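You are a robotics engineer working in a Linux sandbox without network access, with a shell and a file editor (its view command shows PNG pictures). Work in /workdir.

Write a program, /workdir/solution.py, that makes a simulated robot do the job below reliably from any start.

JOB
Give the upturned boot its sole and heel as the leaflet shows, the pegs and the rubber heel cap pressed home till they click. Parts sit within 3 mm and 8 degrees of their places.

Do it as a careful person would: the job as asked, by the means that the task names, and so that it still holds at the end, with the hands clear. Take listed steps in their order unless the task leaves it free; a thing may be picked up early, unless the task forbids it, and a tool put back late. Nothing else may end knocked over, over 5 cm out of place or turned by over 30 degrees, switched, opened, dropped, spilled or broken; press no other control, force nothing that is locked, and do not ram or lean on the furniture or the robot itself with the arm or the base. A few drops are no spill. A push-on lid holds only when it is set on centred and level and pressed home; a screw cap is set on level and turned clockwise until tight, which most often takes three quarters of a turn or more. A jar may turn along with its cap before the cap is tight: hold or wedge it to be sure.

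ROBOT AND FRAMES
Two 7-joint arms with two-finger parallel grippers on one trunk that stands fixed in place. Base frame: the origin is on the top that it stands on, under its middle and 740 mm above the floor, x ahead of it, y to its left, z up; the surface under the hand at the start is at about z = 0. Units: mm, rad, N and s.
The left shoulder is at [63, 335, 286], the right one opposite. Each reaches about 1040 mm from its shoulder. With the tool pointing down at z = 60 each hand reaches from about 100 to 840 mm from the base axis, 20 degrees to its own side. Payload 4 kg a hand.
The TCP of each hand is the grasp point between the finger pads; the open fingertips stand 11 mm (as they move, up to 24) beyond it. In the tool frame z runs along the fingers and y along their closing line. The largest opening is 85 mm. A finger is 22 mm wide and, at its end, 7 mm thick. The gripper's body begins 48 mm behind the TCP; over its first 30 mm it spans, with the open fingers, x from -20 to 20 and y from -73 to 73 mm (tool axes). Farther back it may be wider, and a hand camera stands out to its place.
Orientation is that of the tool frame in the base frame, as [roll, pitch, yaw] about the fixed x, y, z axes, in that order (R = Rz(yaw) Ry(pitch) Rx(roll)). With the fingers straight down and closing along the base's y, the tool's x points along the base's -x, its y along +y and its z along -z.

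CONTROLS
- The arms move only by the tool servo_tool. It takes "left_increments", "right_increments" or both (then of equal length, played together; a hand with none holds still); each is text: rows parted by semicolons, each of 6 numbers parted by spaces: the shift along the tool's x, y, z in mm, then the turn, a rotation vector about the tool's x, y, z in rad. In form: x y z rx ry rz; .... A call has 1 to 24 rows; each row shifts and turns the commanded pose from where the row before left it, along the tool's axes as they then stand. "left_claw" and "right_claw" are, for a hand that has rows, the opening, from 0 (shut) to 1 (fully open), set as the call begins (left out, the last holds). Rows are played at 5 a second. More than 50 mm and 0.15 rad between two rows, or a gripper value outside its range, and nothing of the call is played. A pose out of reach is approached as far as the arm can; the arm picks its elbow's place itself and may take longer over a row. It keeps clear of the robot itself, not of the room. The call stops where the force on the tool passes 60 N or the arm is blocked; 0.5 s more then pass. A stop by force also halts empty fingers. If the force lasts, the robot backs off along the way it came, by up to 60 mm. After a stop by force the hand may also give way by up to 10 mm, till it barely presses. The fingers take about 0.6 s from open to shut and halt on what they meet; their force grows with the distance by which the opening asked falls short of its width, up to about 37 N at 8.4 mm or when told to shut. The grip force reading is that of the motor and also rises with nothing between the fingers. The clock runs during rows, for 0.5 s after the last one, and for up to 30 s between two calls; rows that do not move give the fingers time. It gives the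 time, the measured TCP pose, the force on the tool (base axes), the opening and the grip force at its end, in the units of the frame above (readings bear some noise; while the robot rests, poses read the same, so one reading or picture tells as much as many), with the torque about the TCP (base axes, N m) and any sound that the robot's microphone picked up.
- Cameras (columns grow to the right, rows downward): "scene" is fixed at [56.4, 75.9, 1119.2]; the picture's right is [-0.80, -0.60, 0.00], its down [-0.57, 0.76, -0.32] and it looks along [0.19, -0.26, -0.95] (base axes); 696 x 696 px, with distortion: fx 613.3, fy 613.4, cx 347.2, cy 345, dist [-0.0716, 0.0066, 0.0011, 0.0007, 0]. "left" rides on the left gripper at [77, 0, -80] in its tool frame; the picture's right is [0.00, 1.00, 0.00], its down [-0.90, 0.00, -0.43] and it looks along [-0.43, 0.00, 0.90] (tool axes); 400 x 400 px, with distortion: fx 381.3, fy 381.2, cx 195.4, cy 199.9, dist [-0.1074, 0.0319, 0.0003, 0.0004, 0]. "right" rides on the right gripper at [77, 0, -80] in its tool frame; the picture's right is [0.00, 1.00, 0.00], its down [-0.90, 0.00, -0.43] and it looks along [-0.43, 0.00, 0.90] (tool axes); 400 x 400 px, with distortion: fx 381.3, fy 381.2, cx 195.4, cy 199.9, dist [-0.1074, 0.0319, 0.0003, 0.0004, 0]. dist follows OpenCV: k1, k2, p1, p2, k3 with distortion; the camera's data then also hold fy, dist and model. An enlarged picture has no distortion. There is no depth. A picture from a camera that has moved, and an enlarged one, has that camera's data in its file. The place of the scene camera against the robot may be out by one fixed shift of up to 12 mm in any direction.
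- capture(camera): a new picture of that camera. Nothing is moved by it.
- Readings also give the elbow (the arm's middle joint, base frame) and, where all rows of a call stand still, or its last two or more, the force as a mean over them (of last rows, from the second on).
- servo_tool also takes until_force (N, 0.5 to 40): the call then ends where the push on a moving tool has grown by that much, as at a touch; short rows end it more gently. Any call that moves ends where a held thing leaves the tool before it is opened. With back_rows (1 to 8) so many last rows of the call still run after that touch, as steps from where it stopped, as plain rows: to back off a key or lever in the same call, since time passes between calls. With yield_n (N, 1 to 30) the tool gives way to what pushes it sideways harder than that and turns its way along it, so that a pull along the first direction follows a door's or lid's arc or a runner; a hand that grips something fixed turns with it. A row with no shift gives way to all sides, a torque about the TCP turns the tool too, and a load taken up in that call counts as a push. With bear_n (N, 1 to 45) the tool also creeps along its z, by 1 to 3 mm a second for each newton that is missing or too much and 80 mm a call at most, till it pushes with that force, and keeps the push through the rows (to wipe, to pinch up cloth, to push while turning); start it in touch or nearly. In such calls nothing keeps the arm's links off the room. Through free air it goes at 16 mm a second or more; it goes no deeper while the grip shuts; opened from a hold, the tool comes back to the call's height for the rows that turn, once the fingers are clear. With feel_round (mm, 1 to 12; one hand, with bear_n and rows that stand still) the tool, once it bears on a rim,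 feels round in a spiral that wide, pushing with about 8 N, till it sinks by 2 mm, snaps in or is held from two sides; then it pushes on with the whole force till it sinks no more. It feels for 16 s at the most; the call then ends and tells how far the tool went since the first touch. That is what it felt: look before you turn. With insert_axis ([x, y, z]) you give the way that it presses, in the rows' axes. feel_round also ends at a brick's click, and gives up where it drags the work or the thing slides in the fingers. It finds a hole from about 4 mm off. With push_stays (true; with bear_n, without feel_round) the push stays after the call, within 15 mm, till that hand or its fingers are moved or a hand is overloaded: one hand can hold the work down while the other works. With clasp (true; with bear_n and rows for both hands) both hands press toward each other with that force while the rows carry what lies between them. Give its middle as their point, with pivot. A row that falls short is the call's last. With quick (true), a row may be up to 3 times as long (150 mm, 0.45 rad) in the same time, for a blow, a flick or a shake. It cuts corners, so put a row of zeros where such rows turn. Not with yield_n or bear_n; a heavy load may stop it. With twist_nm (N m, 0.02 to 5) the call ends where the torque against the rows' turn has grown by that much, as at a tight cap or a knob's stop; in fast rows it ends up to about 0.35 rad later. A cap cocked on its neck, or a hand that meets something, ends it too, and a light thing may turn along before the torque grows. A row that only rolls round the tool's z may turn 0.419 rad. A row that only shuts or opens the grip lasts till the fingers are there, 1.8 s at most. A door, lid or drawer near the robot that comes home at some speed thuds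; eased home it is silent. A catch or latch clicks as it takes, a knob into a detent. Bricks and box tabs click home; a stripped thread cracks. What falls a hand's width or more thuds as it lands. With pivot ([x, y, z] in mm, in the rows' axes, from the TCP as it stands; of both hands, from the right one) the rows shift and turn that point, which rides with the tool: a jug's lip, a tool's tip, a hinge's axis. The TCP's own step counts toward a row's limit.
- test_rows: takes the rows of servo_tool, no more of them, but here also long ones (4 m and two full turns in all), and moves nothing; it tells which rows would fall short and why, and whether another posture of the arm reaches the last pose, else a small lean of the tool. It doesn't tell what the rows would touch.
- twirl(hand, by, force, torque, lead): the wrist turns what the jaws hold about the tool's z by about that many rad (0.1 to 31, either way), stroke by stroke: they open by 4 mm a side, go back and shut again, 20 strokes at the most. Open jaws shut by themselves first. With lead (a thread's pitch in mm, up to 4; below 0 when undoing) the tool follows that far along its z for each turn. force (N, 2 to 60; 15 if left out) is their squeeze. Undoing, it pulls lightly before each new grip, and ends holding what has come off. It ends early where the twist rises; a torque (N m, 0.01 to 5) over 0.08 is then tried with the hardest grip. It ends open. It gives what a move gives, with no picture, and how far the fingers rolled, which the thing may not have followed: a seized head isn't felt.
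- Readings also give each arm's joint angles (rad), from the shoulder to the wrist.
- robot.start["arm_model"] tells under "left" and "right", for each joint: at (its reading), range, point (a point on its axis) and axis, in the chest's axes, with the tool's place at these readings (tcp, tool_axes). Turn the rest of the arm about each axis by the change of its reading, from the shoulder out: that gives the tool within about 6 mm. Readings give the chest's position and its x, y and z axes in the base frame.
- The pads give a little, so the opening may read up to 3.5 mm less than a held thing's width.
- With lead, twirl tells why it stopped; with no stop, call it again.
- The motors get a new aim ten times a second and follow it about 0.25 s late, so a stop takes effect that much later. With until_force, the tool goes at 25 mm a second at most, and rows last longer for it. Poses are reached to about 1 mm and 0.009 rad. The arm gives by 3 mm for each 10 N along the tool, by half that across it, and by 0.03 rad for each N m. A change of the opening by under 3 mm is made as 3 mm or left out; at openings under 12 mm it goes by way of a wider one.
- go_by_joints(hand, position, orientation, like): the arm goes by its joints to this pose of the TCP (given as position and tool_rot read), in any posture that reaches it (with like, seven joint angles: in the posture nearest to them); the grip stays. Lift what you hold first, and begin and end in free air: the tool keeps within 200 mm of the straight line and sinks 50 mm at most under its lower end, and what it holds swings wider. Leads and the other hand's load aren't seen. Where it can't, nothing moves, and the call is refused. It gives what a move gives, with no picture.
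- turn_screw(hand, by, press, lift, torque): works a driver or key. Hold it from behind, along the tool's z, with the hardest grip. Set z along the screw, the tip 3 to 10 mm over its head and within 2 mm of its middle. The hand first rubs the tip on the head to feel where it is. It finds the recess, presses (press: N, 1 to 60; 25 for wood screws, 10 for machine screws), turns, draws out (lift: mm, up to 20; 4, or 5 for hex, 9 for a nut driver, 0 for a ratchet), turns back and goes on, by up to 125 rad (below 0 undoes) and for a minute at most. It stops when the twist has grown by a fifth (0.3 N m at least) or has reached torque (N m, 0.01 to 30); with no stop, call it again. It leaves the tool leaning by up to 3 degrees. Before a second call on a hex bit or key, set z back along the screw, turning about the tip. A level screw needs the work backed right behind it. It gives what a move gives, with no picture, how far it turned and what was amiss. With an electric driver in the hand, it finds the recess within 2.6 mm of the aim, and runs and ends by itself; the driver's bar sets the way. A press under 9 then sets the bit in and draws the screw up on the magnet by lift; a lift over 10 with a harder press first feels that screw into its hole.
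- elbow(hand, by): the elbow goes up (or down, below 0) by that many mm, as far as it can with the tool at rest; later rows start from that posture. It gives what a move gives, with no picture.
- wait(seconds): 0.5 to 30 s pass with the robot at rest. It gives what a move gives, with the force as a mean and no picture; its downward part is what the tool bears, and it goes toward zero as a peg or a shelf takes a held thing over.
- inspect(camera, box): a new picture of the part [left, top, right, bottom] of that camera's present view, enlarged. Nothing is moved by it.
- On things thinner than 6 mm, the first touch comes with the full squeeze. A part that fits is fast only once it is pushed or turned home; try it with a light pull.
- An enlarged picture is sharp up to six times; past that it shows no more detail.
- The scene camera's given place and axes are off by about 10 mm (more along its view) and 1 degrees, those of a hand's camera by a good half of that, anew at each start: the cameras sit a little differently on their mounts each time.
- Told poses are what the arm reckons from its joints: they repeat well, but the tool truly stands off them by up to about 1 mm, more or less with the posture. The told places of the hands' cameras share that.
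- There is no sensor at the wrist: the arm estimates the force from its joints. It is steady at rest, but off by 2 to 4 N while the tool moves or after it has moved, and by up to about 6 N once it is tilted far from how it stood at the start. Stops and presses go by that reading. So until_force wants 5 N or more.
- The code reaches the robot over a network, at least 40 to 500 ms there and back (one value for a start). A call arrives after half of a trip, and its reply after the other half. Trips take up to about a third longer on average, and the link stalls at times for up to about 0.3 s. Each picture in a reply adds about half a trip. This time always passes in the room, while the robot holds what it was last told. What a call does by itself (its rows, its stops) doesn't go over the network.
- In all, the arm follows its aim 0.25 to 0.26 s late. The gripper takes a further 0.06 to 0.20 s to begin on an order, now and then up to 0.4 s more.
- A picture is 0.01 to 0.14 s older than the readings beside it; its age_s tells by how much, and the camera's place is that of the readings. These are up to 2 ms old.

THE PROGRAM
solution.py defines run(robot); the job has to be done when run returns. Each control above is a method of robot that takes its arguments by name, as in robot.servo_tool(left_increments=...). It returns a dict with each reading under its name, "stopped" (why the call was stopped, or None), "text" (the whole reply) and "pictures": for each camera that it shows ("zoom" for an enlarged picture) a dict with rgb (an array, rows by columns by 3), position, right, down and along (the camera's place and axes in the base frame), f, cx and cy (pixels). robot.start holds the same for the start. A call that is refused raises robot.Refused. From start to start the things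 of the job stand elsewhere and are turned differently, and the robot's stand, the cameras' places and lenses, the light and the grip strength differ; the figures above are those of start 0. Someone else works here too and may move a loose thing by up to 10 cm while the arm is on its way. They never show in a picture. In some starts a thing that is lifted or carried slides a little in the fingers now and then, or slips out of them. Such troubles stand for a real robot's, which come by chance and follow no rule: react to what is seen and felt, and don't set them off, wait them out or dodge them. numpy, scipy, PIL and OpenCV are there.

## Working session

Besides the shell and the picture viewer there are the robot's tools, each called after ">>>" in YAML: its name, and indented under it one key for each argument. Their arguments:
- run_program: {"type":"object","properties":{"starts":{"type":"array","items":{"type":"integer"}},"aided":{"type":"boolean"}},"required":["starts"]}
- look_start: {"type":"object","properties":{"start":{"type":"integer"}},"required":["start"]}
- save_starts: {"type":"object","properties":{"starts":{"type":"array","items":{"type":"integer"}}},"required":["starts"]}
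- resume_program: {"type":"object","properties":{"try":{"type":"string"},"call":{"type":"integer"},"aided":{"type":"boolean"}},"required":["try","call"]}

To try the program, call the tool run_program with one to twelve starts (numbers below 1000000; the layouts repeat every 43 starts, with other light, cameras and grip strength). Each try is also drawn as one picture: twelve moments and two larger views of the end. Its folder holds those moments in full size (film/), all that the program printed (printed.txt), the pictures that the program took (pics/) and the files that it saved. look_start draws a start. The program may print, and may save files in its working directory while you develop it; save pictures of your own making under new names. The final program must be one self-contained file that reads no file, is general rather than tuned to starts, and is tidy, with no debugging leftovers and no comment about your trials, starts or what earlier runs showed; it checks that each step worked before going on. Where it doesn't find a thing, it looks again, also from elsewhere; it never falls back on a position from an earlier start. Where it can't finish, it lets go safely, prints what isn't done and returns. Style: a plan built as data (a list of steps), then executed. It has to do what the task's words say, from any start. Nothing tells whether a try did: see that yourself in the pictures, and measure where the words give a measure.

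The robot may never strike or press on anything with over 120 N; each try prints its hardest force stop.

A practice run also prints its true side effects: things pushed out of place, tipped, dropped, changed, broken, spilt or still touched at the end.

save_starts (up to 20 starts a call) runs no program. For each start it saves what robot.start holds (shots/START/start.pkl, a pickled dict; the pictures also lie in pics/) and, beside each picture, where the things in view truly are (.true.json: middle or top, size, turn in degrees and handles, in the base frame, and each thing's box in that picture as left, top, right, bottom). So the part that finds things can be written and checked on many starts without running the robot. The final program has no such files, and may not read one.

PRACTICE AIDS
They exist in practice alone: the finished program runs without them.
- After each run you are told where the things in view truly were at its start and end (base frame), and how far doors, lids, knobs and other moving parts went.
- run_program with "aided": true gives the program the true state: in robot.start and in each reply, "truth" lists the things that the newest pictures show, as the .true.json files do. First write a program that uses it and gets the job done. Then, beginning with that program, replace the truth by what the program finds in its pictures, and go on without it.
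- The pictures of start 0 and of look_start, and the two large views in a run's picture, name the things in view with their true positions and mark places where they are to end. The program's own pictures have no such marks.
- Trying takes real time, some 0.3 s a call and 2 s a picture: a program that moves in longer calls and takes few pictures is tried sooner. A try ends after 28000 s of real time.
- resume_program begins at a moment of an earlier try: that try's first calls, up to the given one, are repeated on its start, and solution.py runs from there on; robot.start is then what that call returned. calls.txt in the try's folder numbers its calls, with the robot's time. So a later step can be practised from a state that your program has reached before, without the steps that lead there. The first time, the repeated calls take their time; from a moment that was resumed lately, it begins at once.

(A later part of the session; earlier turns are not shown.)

View /workdir/pics/m4.png

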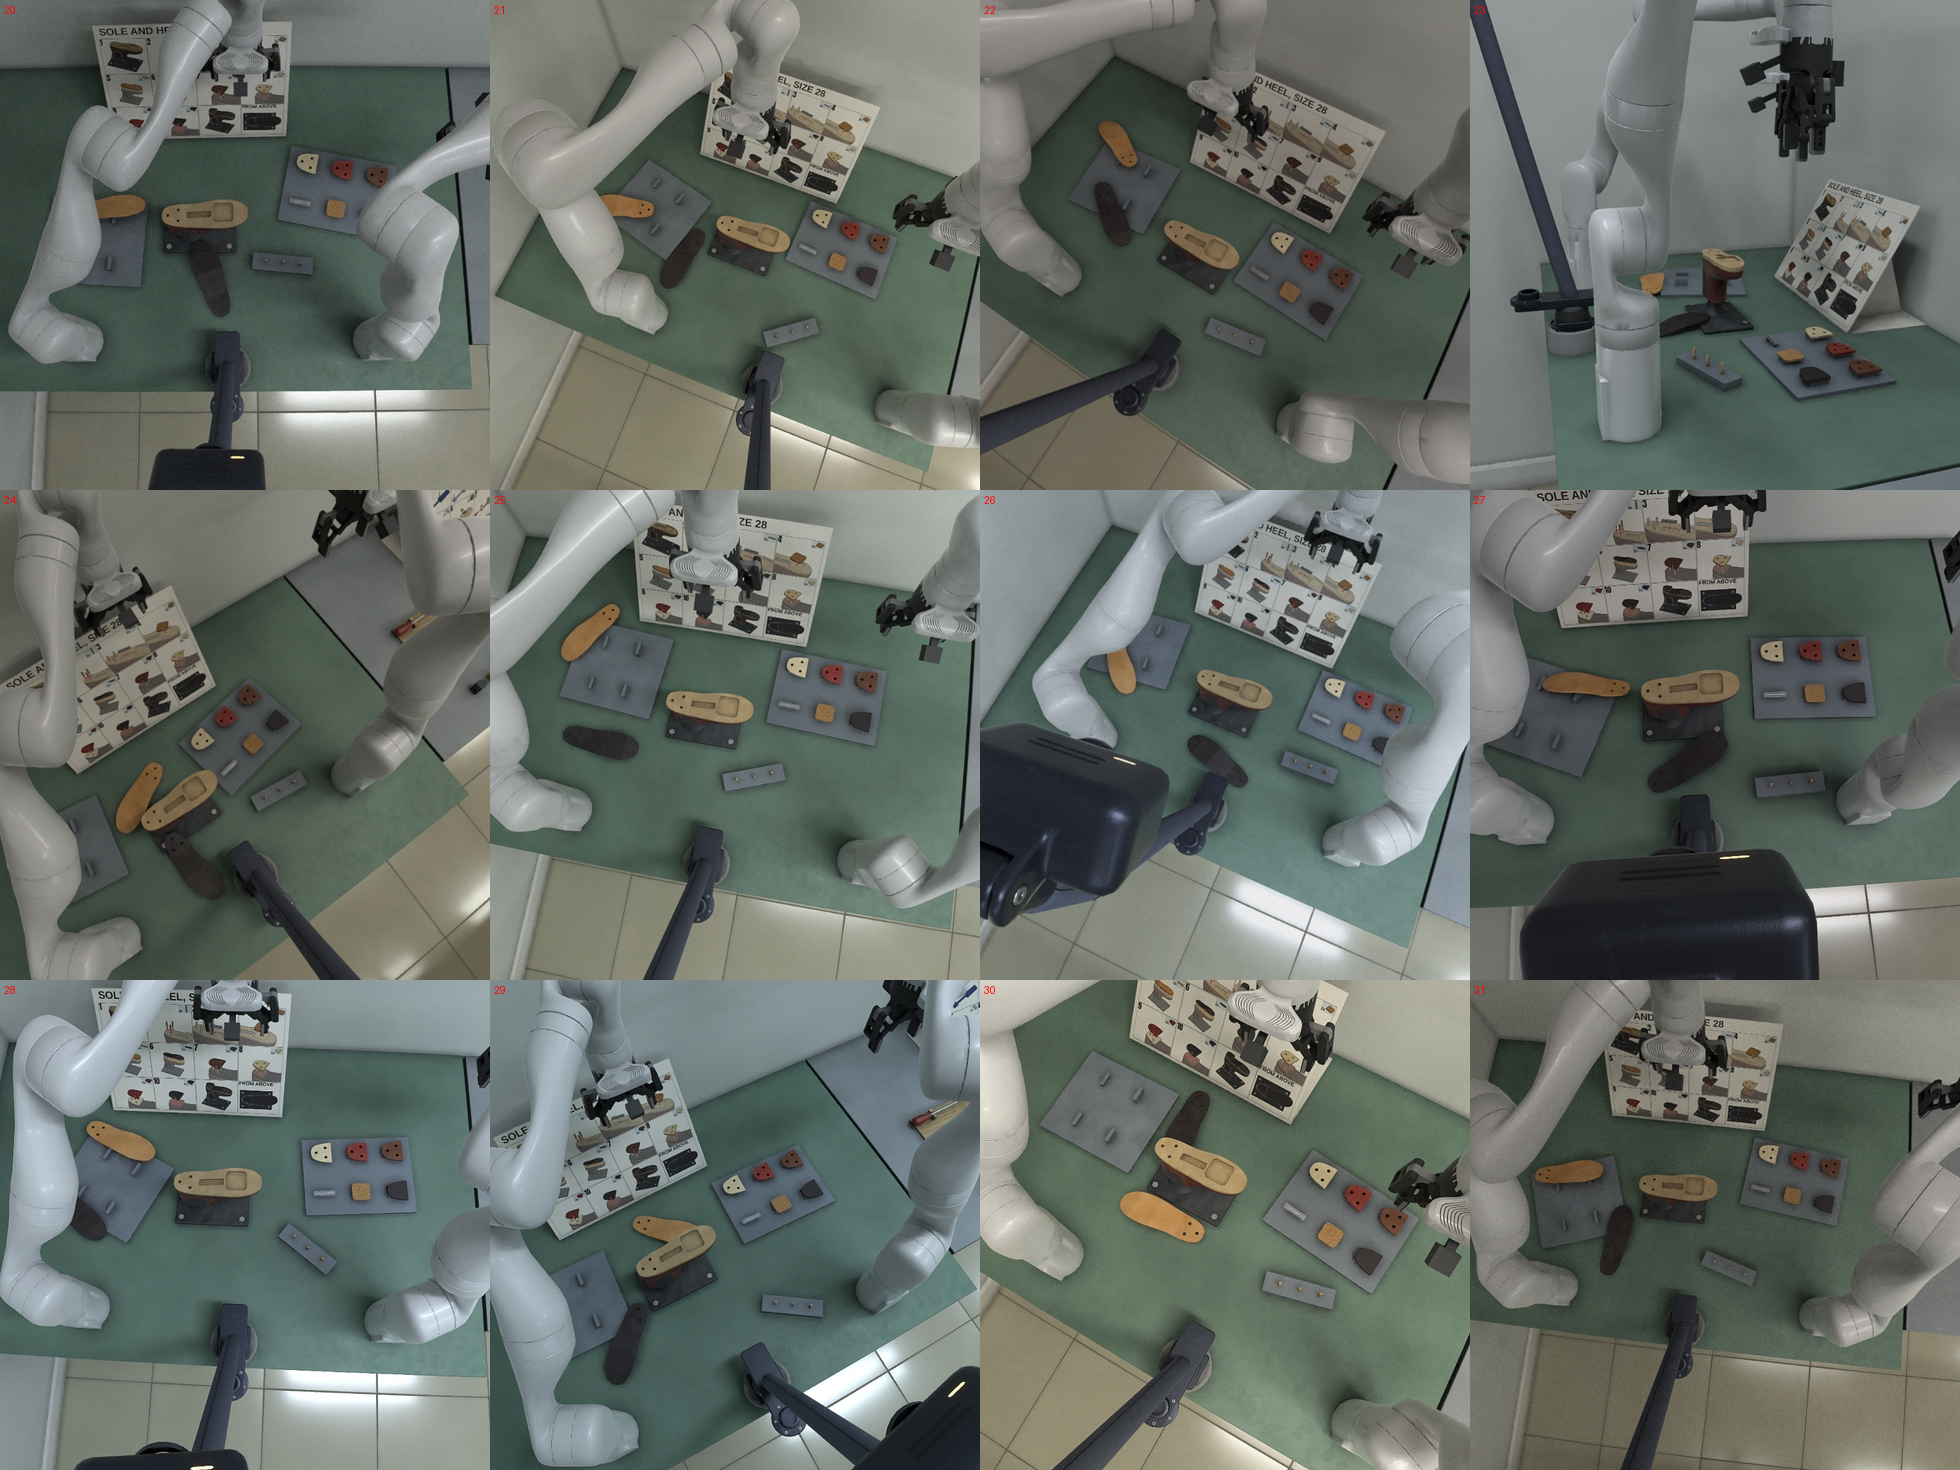

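View /workdir/pics/m5.png

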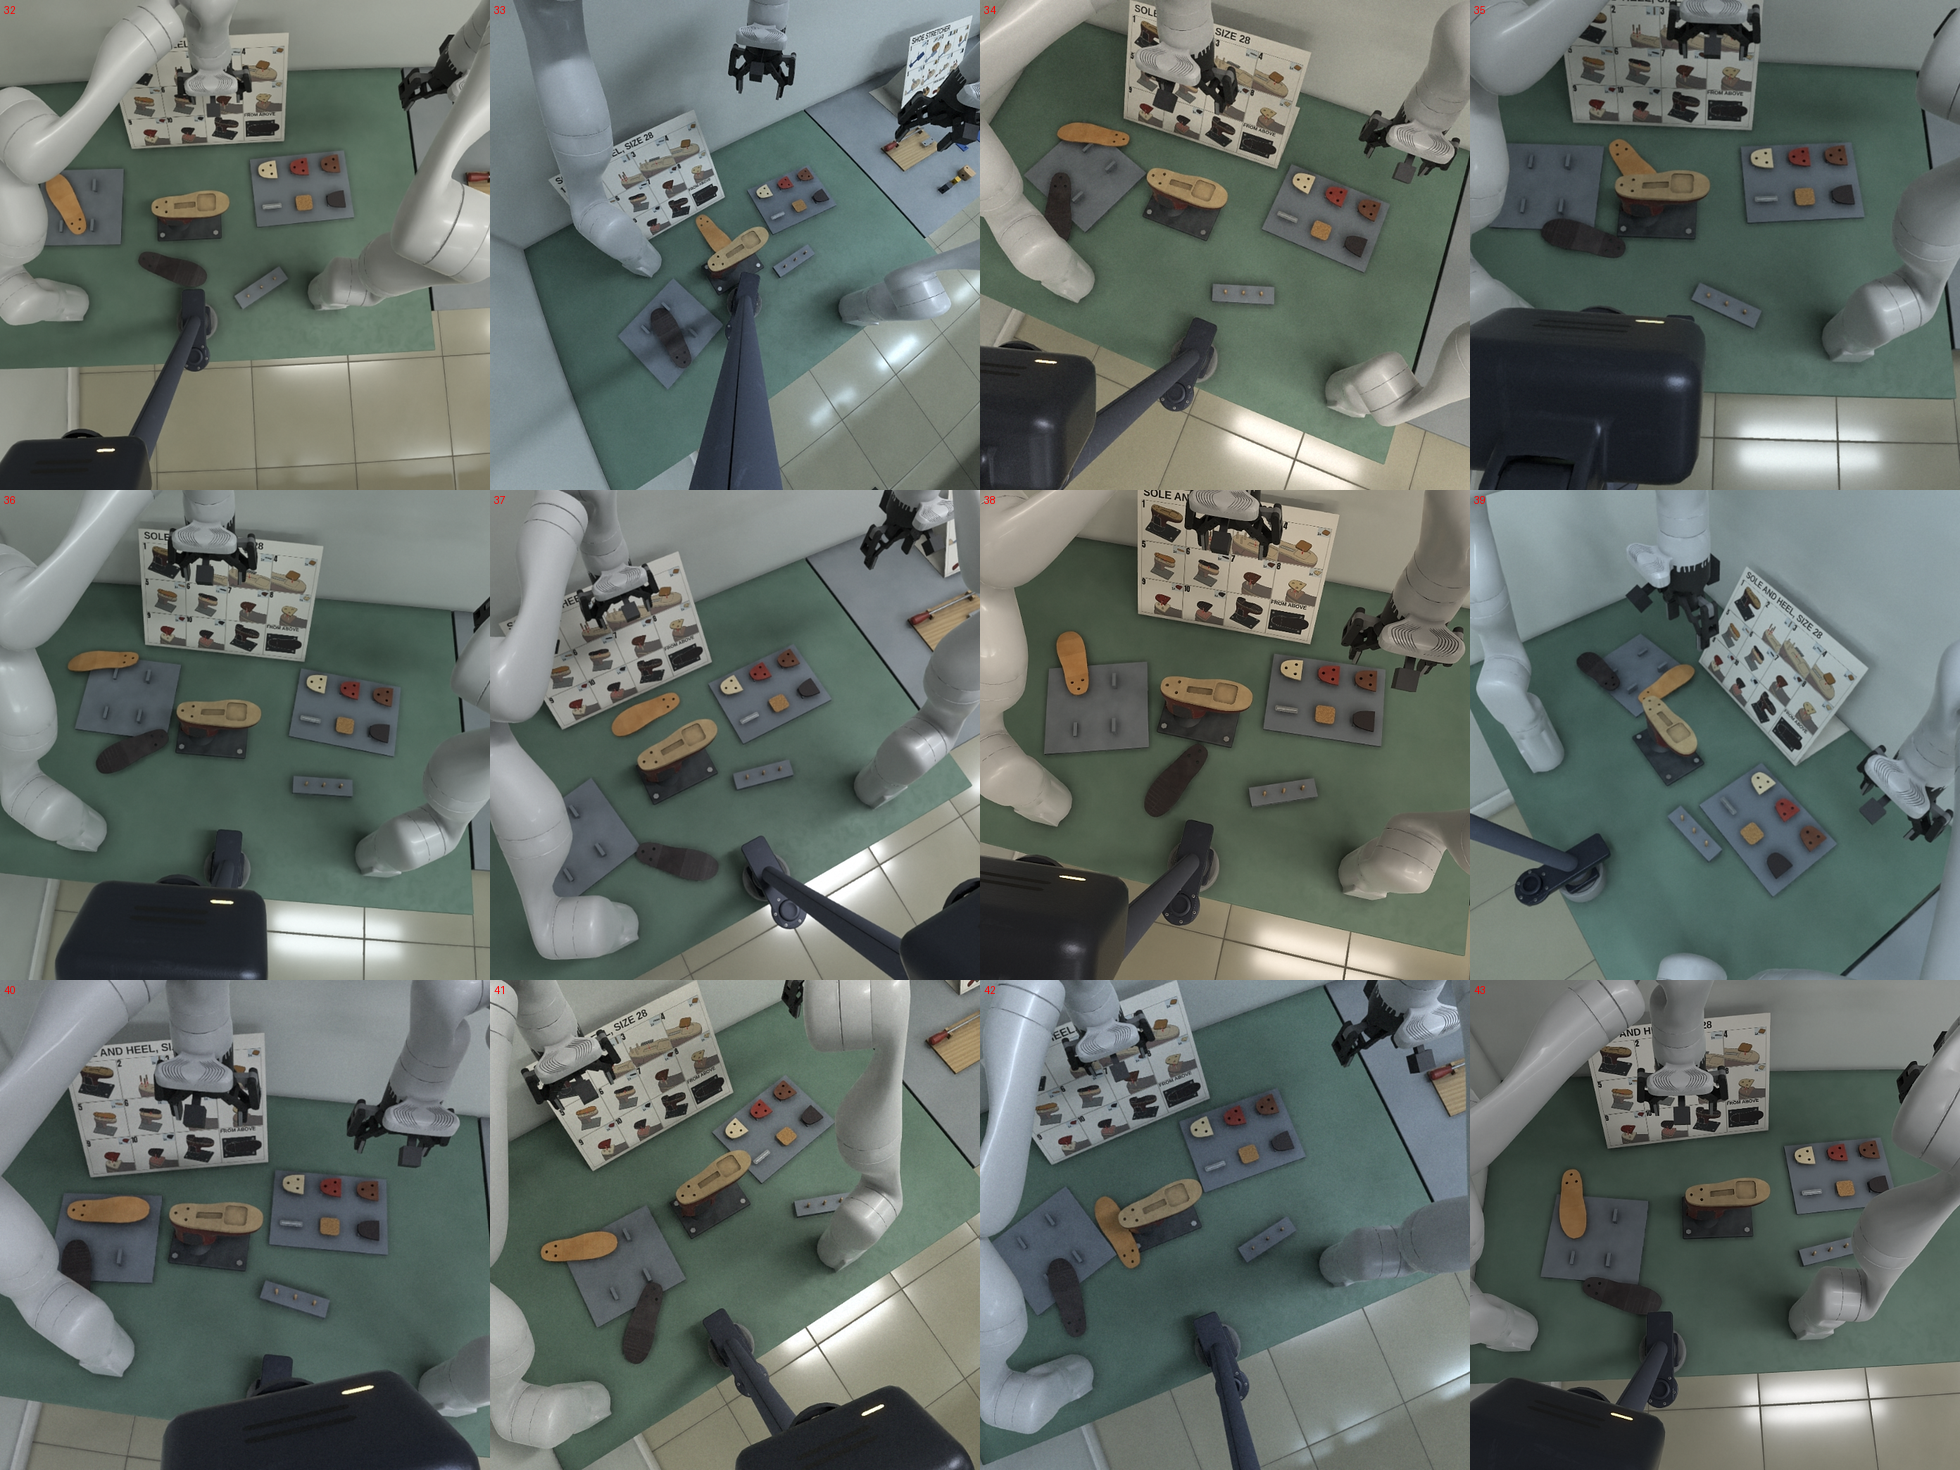

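```bash
cd /workdir; mkdir -p dev; cat > dev/base0.py <<'E'
import numpy as np, pickle, time
from scipy.spatial.transform import Rotation as Rot
def rpy(a): return Rot.from_euler('xyz',a).as_matrix()
def down(yaw):
    # tool x points along yaw
    c,s=np.cos(yaw),np.sin(yaw)
    return np.array([[c,s,0],[s,-c,0],[0,0,-1.]])
class Arm:
    def __init__(s,robot,hand):
        s.r=robot; s.h=hand; s.take(robot.start)
    def take(s,rep):
        s.p=np.array(rep[s.h+'_position'],float); s.R=rpy(rep[s.h+'_tool_rot']); s.last=rep
    def rows(s,p,R,step=40,rs=0.13):
        dv=Rot.from_matrix(s.R.T@R).as_rotvec(); d=np.array(p)-s.p
        n=int(max(1,np.ceil(np.linalg.norm(d)/step),np.ceil(np.linalg.norm(dv)/rs)))
        out=[];Rc=s.R
        for i in range(n):
            out.append(np.r_[Rc.T@d/n,dv/n]); Rc=Rc@Rot.from_rotvec(dv/n).as_matrix()
        return out
    def go(s,p,R=None,step=40,**kw):
        R=s.R if R is None else R
        rows=s.rows(p,R,step)
        for i in range(0,len(rows),24):
            rep=s.r.servo_tool(**{s.h+'_increments':';'.join(' '.join('%.4f'%v for v in r) for r in rows[i:i+24])},**kw)
            s.take(rep)
            if rep['stopped']: print('STOP',rep['stopped']); break
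        print(s.h,'go',np.round(p,1),'->',s.p,'rot err',np.round(Rot.from_matrix(s.R.T@R).as_rotvec(),4),list(rep['pictures']))
        return rep
E
cat dev/base0.py > solution.py; cat >> solution.py <<'E'
def run(robot):
    L=Arm(robot,'left'); R=Arm(robot,'right')
    rep=L.go([400,300,400],down(np.pi))
    print(rep['text']); print({k:type(v) for k,v in rep.items()})
    # leaflet through scene zoom
    r=robot.capture(camera='scene')
    for box in ([100,0,400,200],[110,10,250,150],[250,10,390,150],[130,80,270,220],[250,70,390,210],[200,230,360,390],[380,180,560,330]):
        r=robot.inspect(camera='scene',box=box); z=r['pictures']['zoom']; print({k:(v if k!='rgb' else v.shape) for k,v in z.items()})
    print(r['text'])
    # hand camera facing the leaflet
    Rl=down(np.pi)@Rot.from_rotvec([0,-0.45,0]).as_matrix()
    L.go([400,66,330],Rl)
    L.go([400,66,330],Rl)
    for box in ([0,0,200,200],[200,0,400,200],[0,150,200,350],[200,150,400,350]):
        r=robot.inspect(camera='left',box=box); z=r['pictures']['zoom']; print({k:(v if k!='rgb' else v.shape) for k,v in z.items()})
    print(r['text'])
    L.go([300,30,260],down(np.pi))
    robot.inspect(camera='left',box=[50,50,350,350])
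    print(robot.start.get('truth'))
E
```

```text
(no output)
```

>>> run_program:
  starts: [4]
  aided: true

```text
start 4: the program ran to its end; ended at 12 s after 17 calls; force stops 0; side effects: none; picture: runs/005_start4/film.png
truly, at the start (base frame, mm): leather midsole middle [236.0, 293.0, 8.0], turned 1.0 degrees; rubber outsole middle [409.0, 46.0, 13.0], turned -3.0 degrees; brown heel lift middle [449.0, -350.0, 19.0], turned -91.0 degrees; cream heel lift middle [452.0, -181.0, 19.0], turned -91.0 degrees; red heel lift middle [451.0, -266.0, 19.0], turned -91.0 degrees; steel shank middle [353.0, -180.0, 19.0], turned -91.0 degrees; cork filler middle [351.0, -265.0, 19.0], turned -91.0 degrees; beech peg middle [156.0, -71.0, 21.0], turned -113.0 degrees; beech peg middle [140.0, -108.0, 21.0], turned -113.0 degrees; beech peg middle [124.0, -145.0, 21.0], turned -113.0 degrees; rubber heel cap middle [349.0, -349.0, 21.0], turned -91.0 degrees; leaflet middle [648.0, 66.0, 133.0], turned -90.0 degrees; heel board middle [396.0, -265.0, 9.0], turned -91.0 degrees
truly, at the end (base frame, mm): leather midsole middle [236.0, 293.0, 8.0], turned 1.0 degrees; rubber outsole middle [409.0, 46.0, 13.0], turned -3.0 degrees; brown heel lift middle [449.0, -350.0, 19.0], turned -91.0 degrees; cream heel lift middle [452.0, -181.0, 19.0], turned -91.0 degrees; red heel lift middle [451.0, -266.0, 19.0], turned -91.0 degrees; steel shank middle [353.0, -180.0, 19.0], turned -91.0 degrees; cork filler middle [351.0, -265.0, 19.0], turned -91.0 degrees; beech peg middle [156.0, -71.0, 21.0], turned -113.0 degrees; beech peg middle [140.0, -108.0, 21.0], turned -113.0 degrees; beech peg middle [124.0, -145.0, 21.0], turned -113.0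 degrees; rubber heel cap middle [349.0, -349.0, 21.0], turned -91.0 degrees; peg block middle [140.0, -108.0, 8.0], turned -113.0 degrees; sole board middle [365.0, 288.0, 14.0], turned -88.0 degrees; leaflet middle [648.0, 66.0, 133.0], turned -90.0 degrees; heel board middle [396.0, -265.0, 9.0], turned -91.0 degrees
: 720.0, 'cx': -8.8, 'cy': 399.7, 'age_s': 0.03, 'rgb': (400, 400, 3)}
{'position': array([294.8,  65.8, 368.9]), 'right': array([-1.0e-04,  1.0e+00, -1.8e-03]), 'down': array([0.6258, 0.0015, 0.78  ]), 'along': array([ 0.78  , -0.001 , -0.6258]), 'f': 730.4, 'cx': 391.0, 'cy': 99.1, 'age_s': 0.036, 'rgb': (400, 400, 3)}
{'position': array([294.8,  65.8, 368.9]), 'right': array([-2.0e-04,  1.0e+00, -1.8e-03]), 'down': array([0.6258, 0.0015, 0.78  ]), 'along': array([ 0.78  , -0.001 , -0.6258]), 'f': 728.5, 'cx': -8.9, 'cy': 99.3, 'age_s': 0.042, 'rgb': (400, 400, 3)}
1.91 times; it has an f, cx and cy of its own
left go [300  30 260] -> [299.7  30.2 260.2] rot err [0.0056 0.005  0.0056] []
[{'name': 'leather midsole', 'centre': [236.0, 293.0, 8.0], 'size': [186.0, 65.0, 14.0], 'yaw': 1.0, 'tilt': 1, 'foot_top_z': [0.0, 16.0]}, {'name': 'rubber outsole', 'centre': [409.0, 46.0, 13.0], 'size': [186.0, 65.0, 14.0], 'yaw': -3.0, 'tilt': 7, 'foot_top_z': [-5.0, 30.0]}, {'name': 'brown heel lift', 'centre': [449.0, -350.0, 19.0], 'size': [49.0, 51.0, 4.0], 'yaw': -91.0, 'tilt': 0, 'foot_top_z': [17.0, 22.0]}, {'name': 'cream heel lift', 'centre': [452.0, -181.0, 19.0], 'size': [48.0, 50.0, 4.0], 'yaw': -91.0, 'tilt': 0, 'foot_top_z': [17.0, 22.0]}, {'name': 'red heel lift', 'centre': [451.0, -266.0, 19.0], 'size': [48.0, 48.0, 4.0], 'yaw': -91.0, 'tilt': 0, 'foot_top_z': [17.0, 22.0]}, {'name': 'steel shank', 'centre': [353.0, -180.0, 19.0], 'size': [50.0, 12.0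, 4.0], 'yaw': -91.0, 'tilt': 0, 'foot_top_z': [17.0, 21.0]}, {'name': 'cork filler', 'centre': [351.0, -265.0, 19.0], 'size': [42.0, 40.0, 4.0], 'yaw': -91.0, 'tilt': 0, 'foot_top_z': [17.0, 21.0]}, {'name': 'beech peg', 'centre': [156.0, -71.0, 21.0], 'size': [6.0, 6.0, 34.0], 'yaw': -113.0, 'tilt': 0, 'foot_top_z': [4.0, 39.0]}, {'name': 'beech peg', 'centre': [140.0, -108.0, 21.0], 'size': [6.0, 6.0, 34.0], 'yaw': -113.0, 'tilt': 0, 'foot_top_z': [4.0, 39.0]}, {'name': 'beech peg', 'centre': [124.0, -145.0, 21.0], 'size': [6.0, 6.0, 34.0], 'yaw': -113.0, 'tilt': 0, 'foot_top_z': [4.0, 39.0]}, {'name': 'rubber heel cap', 'centre': [349.0, -349.0, 21.0], 'size': [47.0, 47.0, 7.0], 'yaw': -91.0, 'tilt': 0, 'foot_top_z': [17.0, 24.0]}, {'name': 'leaflet', 'centre': [648.0, 66.0, 133.0], 'size': [420.0, 193.0, 265.0], 'yaw': -90.0, 'tilt': 0, 'foot_top_z': [0.0, 265.0]}, {'name': 'heel board', 'centre': [396.0, -265.0, 9.0], 'size': [260.0, 190.0, 17.0], 'yaw': -91.0, 'tilt': 0, 'foot_top_z': [0.0, 17.0]}]
```

```bash
cd /workdir; ls -R runs/005_start4 | head -70; cat runs/005_start4/printed.txt | cut -c1-400 | head -60; cat runs/005_start4/calls.txt | cut -c1-200
cat > dev/mont.py <<'E'
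import sys,glob
from PIL import Image, ImageDraw
import os
def mont(files,out,cols,sz):
    ims=[]
    for f in files:
        im=Image.open(f).convert('RGB'); im=im.resize((sz,int(sz*im.height/im.width)),Image.LANCZOS)
        ImageDraw.Draw(im).text((4,4),os.path.basename(f),fill=(255,0,0)); ims.append(im)
    h=max(i.height for i in ims)
    rows=(len(ims)+cols-1)//cols
    M=Image.new('RGB',(cols*sz,rows*h))
    for k,im in enumerate(ims): M.paste(im,((k%cols)*sz,(k//cols)*h))
    M.save(out)
if __name__=='__main__':
    mont(sys.argv[4:],sys.argv[1],int(sys.argv[2]),int(sys.argv[3]))
E
python3 dev/mont.py pics/a.png 3 640 $(ls runs/005_start4/pics/*zoom.png | head -7)
python3 dev/mont.py pics/b.png 3 640 $(ls runs/005_start4/pics/*zoom.png | tail -5)
```

```text
runs/005_start4:
calls.txt
film
film.png
pics
printed.txt
solution.py

runs/005_start4/film:
00_0s.png
01_0s.png
02_3s.png
03_3s.png
04_3s.png
05_3s.png
06_9s.png
07_9s.png
08_9s.png
09_9s.png
10_12s.png
11_12s.png

runs/005_start4/pics:
000_left.json
000_left.png
000_right.json
000_right.png
000_scene.json
000_scene.png
002_scene.json
002_scene.png
003_zoom.json
003_zoom.png
004_zoom.json
004_zoom.png
005_zoom.json
005_zoom.png
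006_zoom.json
006_zoom.png
007_zoom.json
007_zoom.png
008_zoom.json
008_zoom.png
009_zoom.json
009_zoom.png
013_zoom.json
013_zoom.png
014_zoom.json
014_zoom.png
015_zoom.json
015_zoom.png
016_zoom.json
016_zoom.png
018_zoom.json
018_zoom.png
left go [400 300 400] -> [400.6 298.7 400.2] rot err [-0.0004 -0.     -0.0016] []
t: 2.8
left_position: [400.6, 298.7, 400.2]
left_tool_rot: [3.142, 0.0, 3.14]
left_ft_force: [-0.4, -1.5, 0.5]
left_moment: [0.11, -0.5, 0.0]
left_width: 85.2
left_grip_force: 0.0
left_joint angles: [-0.11, 0.073, -0.216, 1.487, 0.016, 1.583, 3.037]
left_elbow: [89.1, 339.0, 706.0]
right_position: [330.7, -319.7, 399.2]
right_tool_rot: [3.141, 0.001, 3.142]
right_ft_force: [0.0, 0.0, 0.0]
right_moment: [0.0, 0.0, 0.0]
right_width: 85.2
right_grip_force: 0.0
right_joint angles: [1.614, -0.431, 1.016, 1.686, 0.367, 1.684, 2.543]
right_elbow: [76.2, -500.0, 670.0]
left joints allow a turn about the tool's z of: [0.0, -6.109]
chest position: [0.0, -0.1, 286.0]
chest axes: [[1.0, 0.0, 0.0], [0.0, 1.0, 0.0], [0.0, 0.0, 1.0]]
{'stopped': <class 'NoneType'>, 'text': <class 'str'>, 't': <class 'float'>, 'left_position': <class 'list'>, 'left_tool_rot': <class 'list'>, 'left_ft_force': <class 'list'>, 'left_moment': <class 'list'>, 'left_width': <class 'float'>, 'left_grip_force': <class 'float'>, 'left_joint angles': <class 'list'>, 'left_elbow': <class 'list'>, 'right_position': <class 'list'>, 'right_tool_rot': <class 
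{'position': array([ -14.6,    4.6, 1097.6]), 'right': array([-0.0956, -0.9954,  0.    ]), 'down': array([-0.9667,  0.0928, -0.2387]), 'along': array([ 0.2376, -0.0228, -0.9711]), 'f': 1551.0, 'cx': 574.7, 'cy': 825.8, 'age_s': 0.096, 'rgb': (696, 696, 3)}
{'position': array([ -14.6,    4.6, 1097.6]), 'right': array([-0.0956, -0.9954,  0.    ]), 'down': array([-0.9667,  0.0928, -0.2387]), 'along': array([ 0.2376, -0.0228, -0.9711]), 'f': 3232.2, 'cx': 1151.9, 'cy': 1619.7, 'age_s': 0.079, 'rgb': (696, 696, 3)}
{'position': array([ -14.6,    4.6, 1097.6]), 'right': array([-0.0956, -0.9954,  0.    ]), 'down': array([-0.9667,  0.0928, -0.2387]), 'along': array([ 0.2376, -0.0228, -0.9711]), 'f': 3288.1, 'cx': 481.3, 'cy': 1634.5, 'age_s': 0.082, 'rgb': (696, 696, 3)}
{'position': array([ -14.6,    4.6, 1097.6]), 'right': array([-0.0956, -0.9954,  0.    ]), 'down': array([-0.9667,  0.0928, -0.2387]), 'along': array([ 0.2376, -0.0228, -0.9711]), 'f': 3305.3, 'cx': 1066.7, 'cy': 1299.1, 'age_s': 0.094, 'rgb': (696, 696, 3)}
{'position': array([ -14.6,    4.6, 1097.6]), 'right': array([-0.0956, -0.9954,  0.    ]), 'down': array([-0.9667,  0.0928, -0.2387]), 'along': array([ 0.2376, -0.0228, -0.9711]), 'f': 3334.3, 'cx': 482.3, 'cy': 1352.4, 'age_s': 0.077, 'rgb': (696, 696, 3)}
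{'position': array([ -14.6,    4.6, 1097.6]), 'right': array([-0.0956, -0.9954,  0.    ]), 'down': array([-0.9667,  0.0928, -0.2387]), 'along': array([ 0.2376, -0.0228, -0.9711]), 'f': 2974.0, 'cx': 640.3, 'cy': 500.4, 'age_s': 0.06, 'rgb': (696, 696, 3)}
{'position': array([ -14.6,    4.6, 1097.6]), 'right': array([-0.0956, -0.9954,  0.    ]), 'down': array([-0.9667,  0.0928, -0.2387]), 'along': array([ 0.2376, -0.0228, -0.9711]), 'f': 2624.8, 'cx': -125.1, 'cy': 695.1, 'age_s': 0.109, 'rgb': (696, 696, 3)}
3.82 times; it has an f, cx and cy of its own
left go [400  66 330] -> [400.3  68.4 329.5] rot err [-0.0018 -0.     -0.0004] []
left go [400  66 330] -> [399.3  65.  330.3] rot err [-0.0018 -0.     -0.0004] []
{'position': array([294.8,  65.7, 368.8]), 'right': array([ 2.0e-04,  1.0e+00, -1.5e-03]), 'down': array([0.626 , 0.0011, 0.7798]), 'along': array([ 0.7798, -0.0011, -0.626 ]), 'f': 721.2, 'cx': 390.9, 'cy': 399.7, 'age_s': 0.014, 'rgb': (400, 400, 3)}
{'position': array([294.8,  65.8, 368.9]), 'right': array([ 0.    ,  1.    , -0.0016]), 'down': array([0.6259, 0.0013, 0.7799]), 'along': array([ 0.7799, -0.001 , -0.6259]), 'f': 720.0, 'cx': -8.8, 'cy': 399.7, 'age_s': 0.03, 'rgb': (400, 400, 3)}
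{'position': array([294.8,  65.8, 368.9]), 'right': array([-1.0e-04,  1.0e+00, -1.8e-03]), 'down': array([0.6258, 0.0015, 0.78  ]), 'along': array([ 0.78  , -0.001 , -0.6258]), 'f': 730.4, 'cx': 391.0, 'cy': 99.1, 'age_s': 0.036, 'rgb': (400, 400, 3)}
{'position': array([294.8,  65.8, 368.9]), 'right': array([-2.0e-04,  1.0e+00, -1.8e-03]), 'down': array([0.6258, 0.0015, 0.78  ]), 'along': array([ 0.78  , -0.001 , -0.6258]), 'f': 728.5, 'cx': -8.9, 'cy': 99.3, 'age_s': 0.042, 'rgb': (400, 400, 3)}
1.91 times; it has an f, cx and cy of its own
left go [300  30 260] -> [299.7  30.2 260.2] rot err [0.0056 0.005  0.0056] []
[{'name': 'leather midsole', 'centre': [236.0, 293.0, 8.0], 'size': [186.0, 65.0, 14.0], 'yaw': 1.0, 'tilt': 1, 'foot_top_z': [0.0, 16.0]}, {'name': 'rubber outsole', 'centre': [409.0, 46.0, 13.0], 'size': [186.0, 65.0, 14.0], 'yaw': -3.0, 'tilt': 7, 'foot_top_z': [-5.0, 30.0]}, {'name': 'brown heel lift', 'centre': [449.0, -350.0, 19.0], 'size': [49.0, 51.0, 4.0], 'yaw': -91.0, 'tilt': 0, 'foot_t
1 2.8 s servo_tool
2 2.9 s capture
3 3.2 s inspect
4 3.5 s inspect
5 3.7 s inspect
6 4.0 s inspect
7 4.2 s inspect
8 4.5 s inspect
9 4.8 s inspect
10 7.7 s servo_tool
11 9.3 s servo_tool
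12 9.4 s inspect
13 9.7 s inspect
14 9.9 s inspect
15 10.2 s inspect
16 11.7 s servo_tool
17 11.9 s inspect
```

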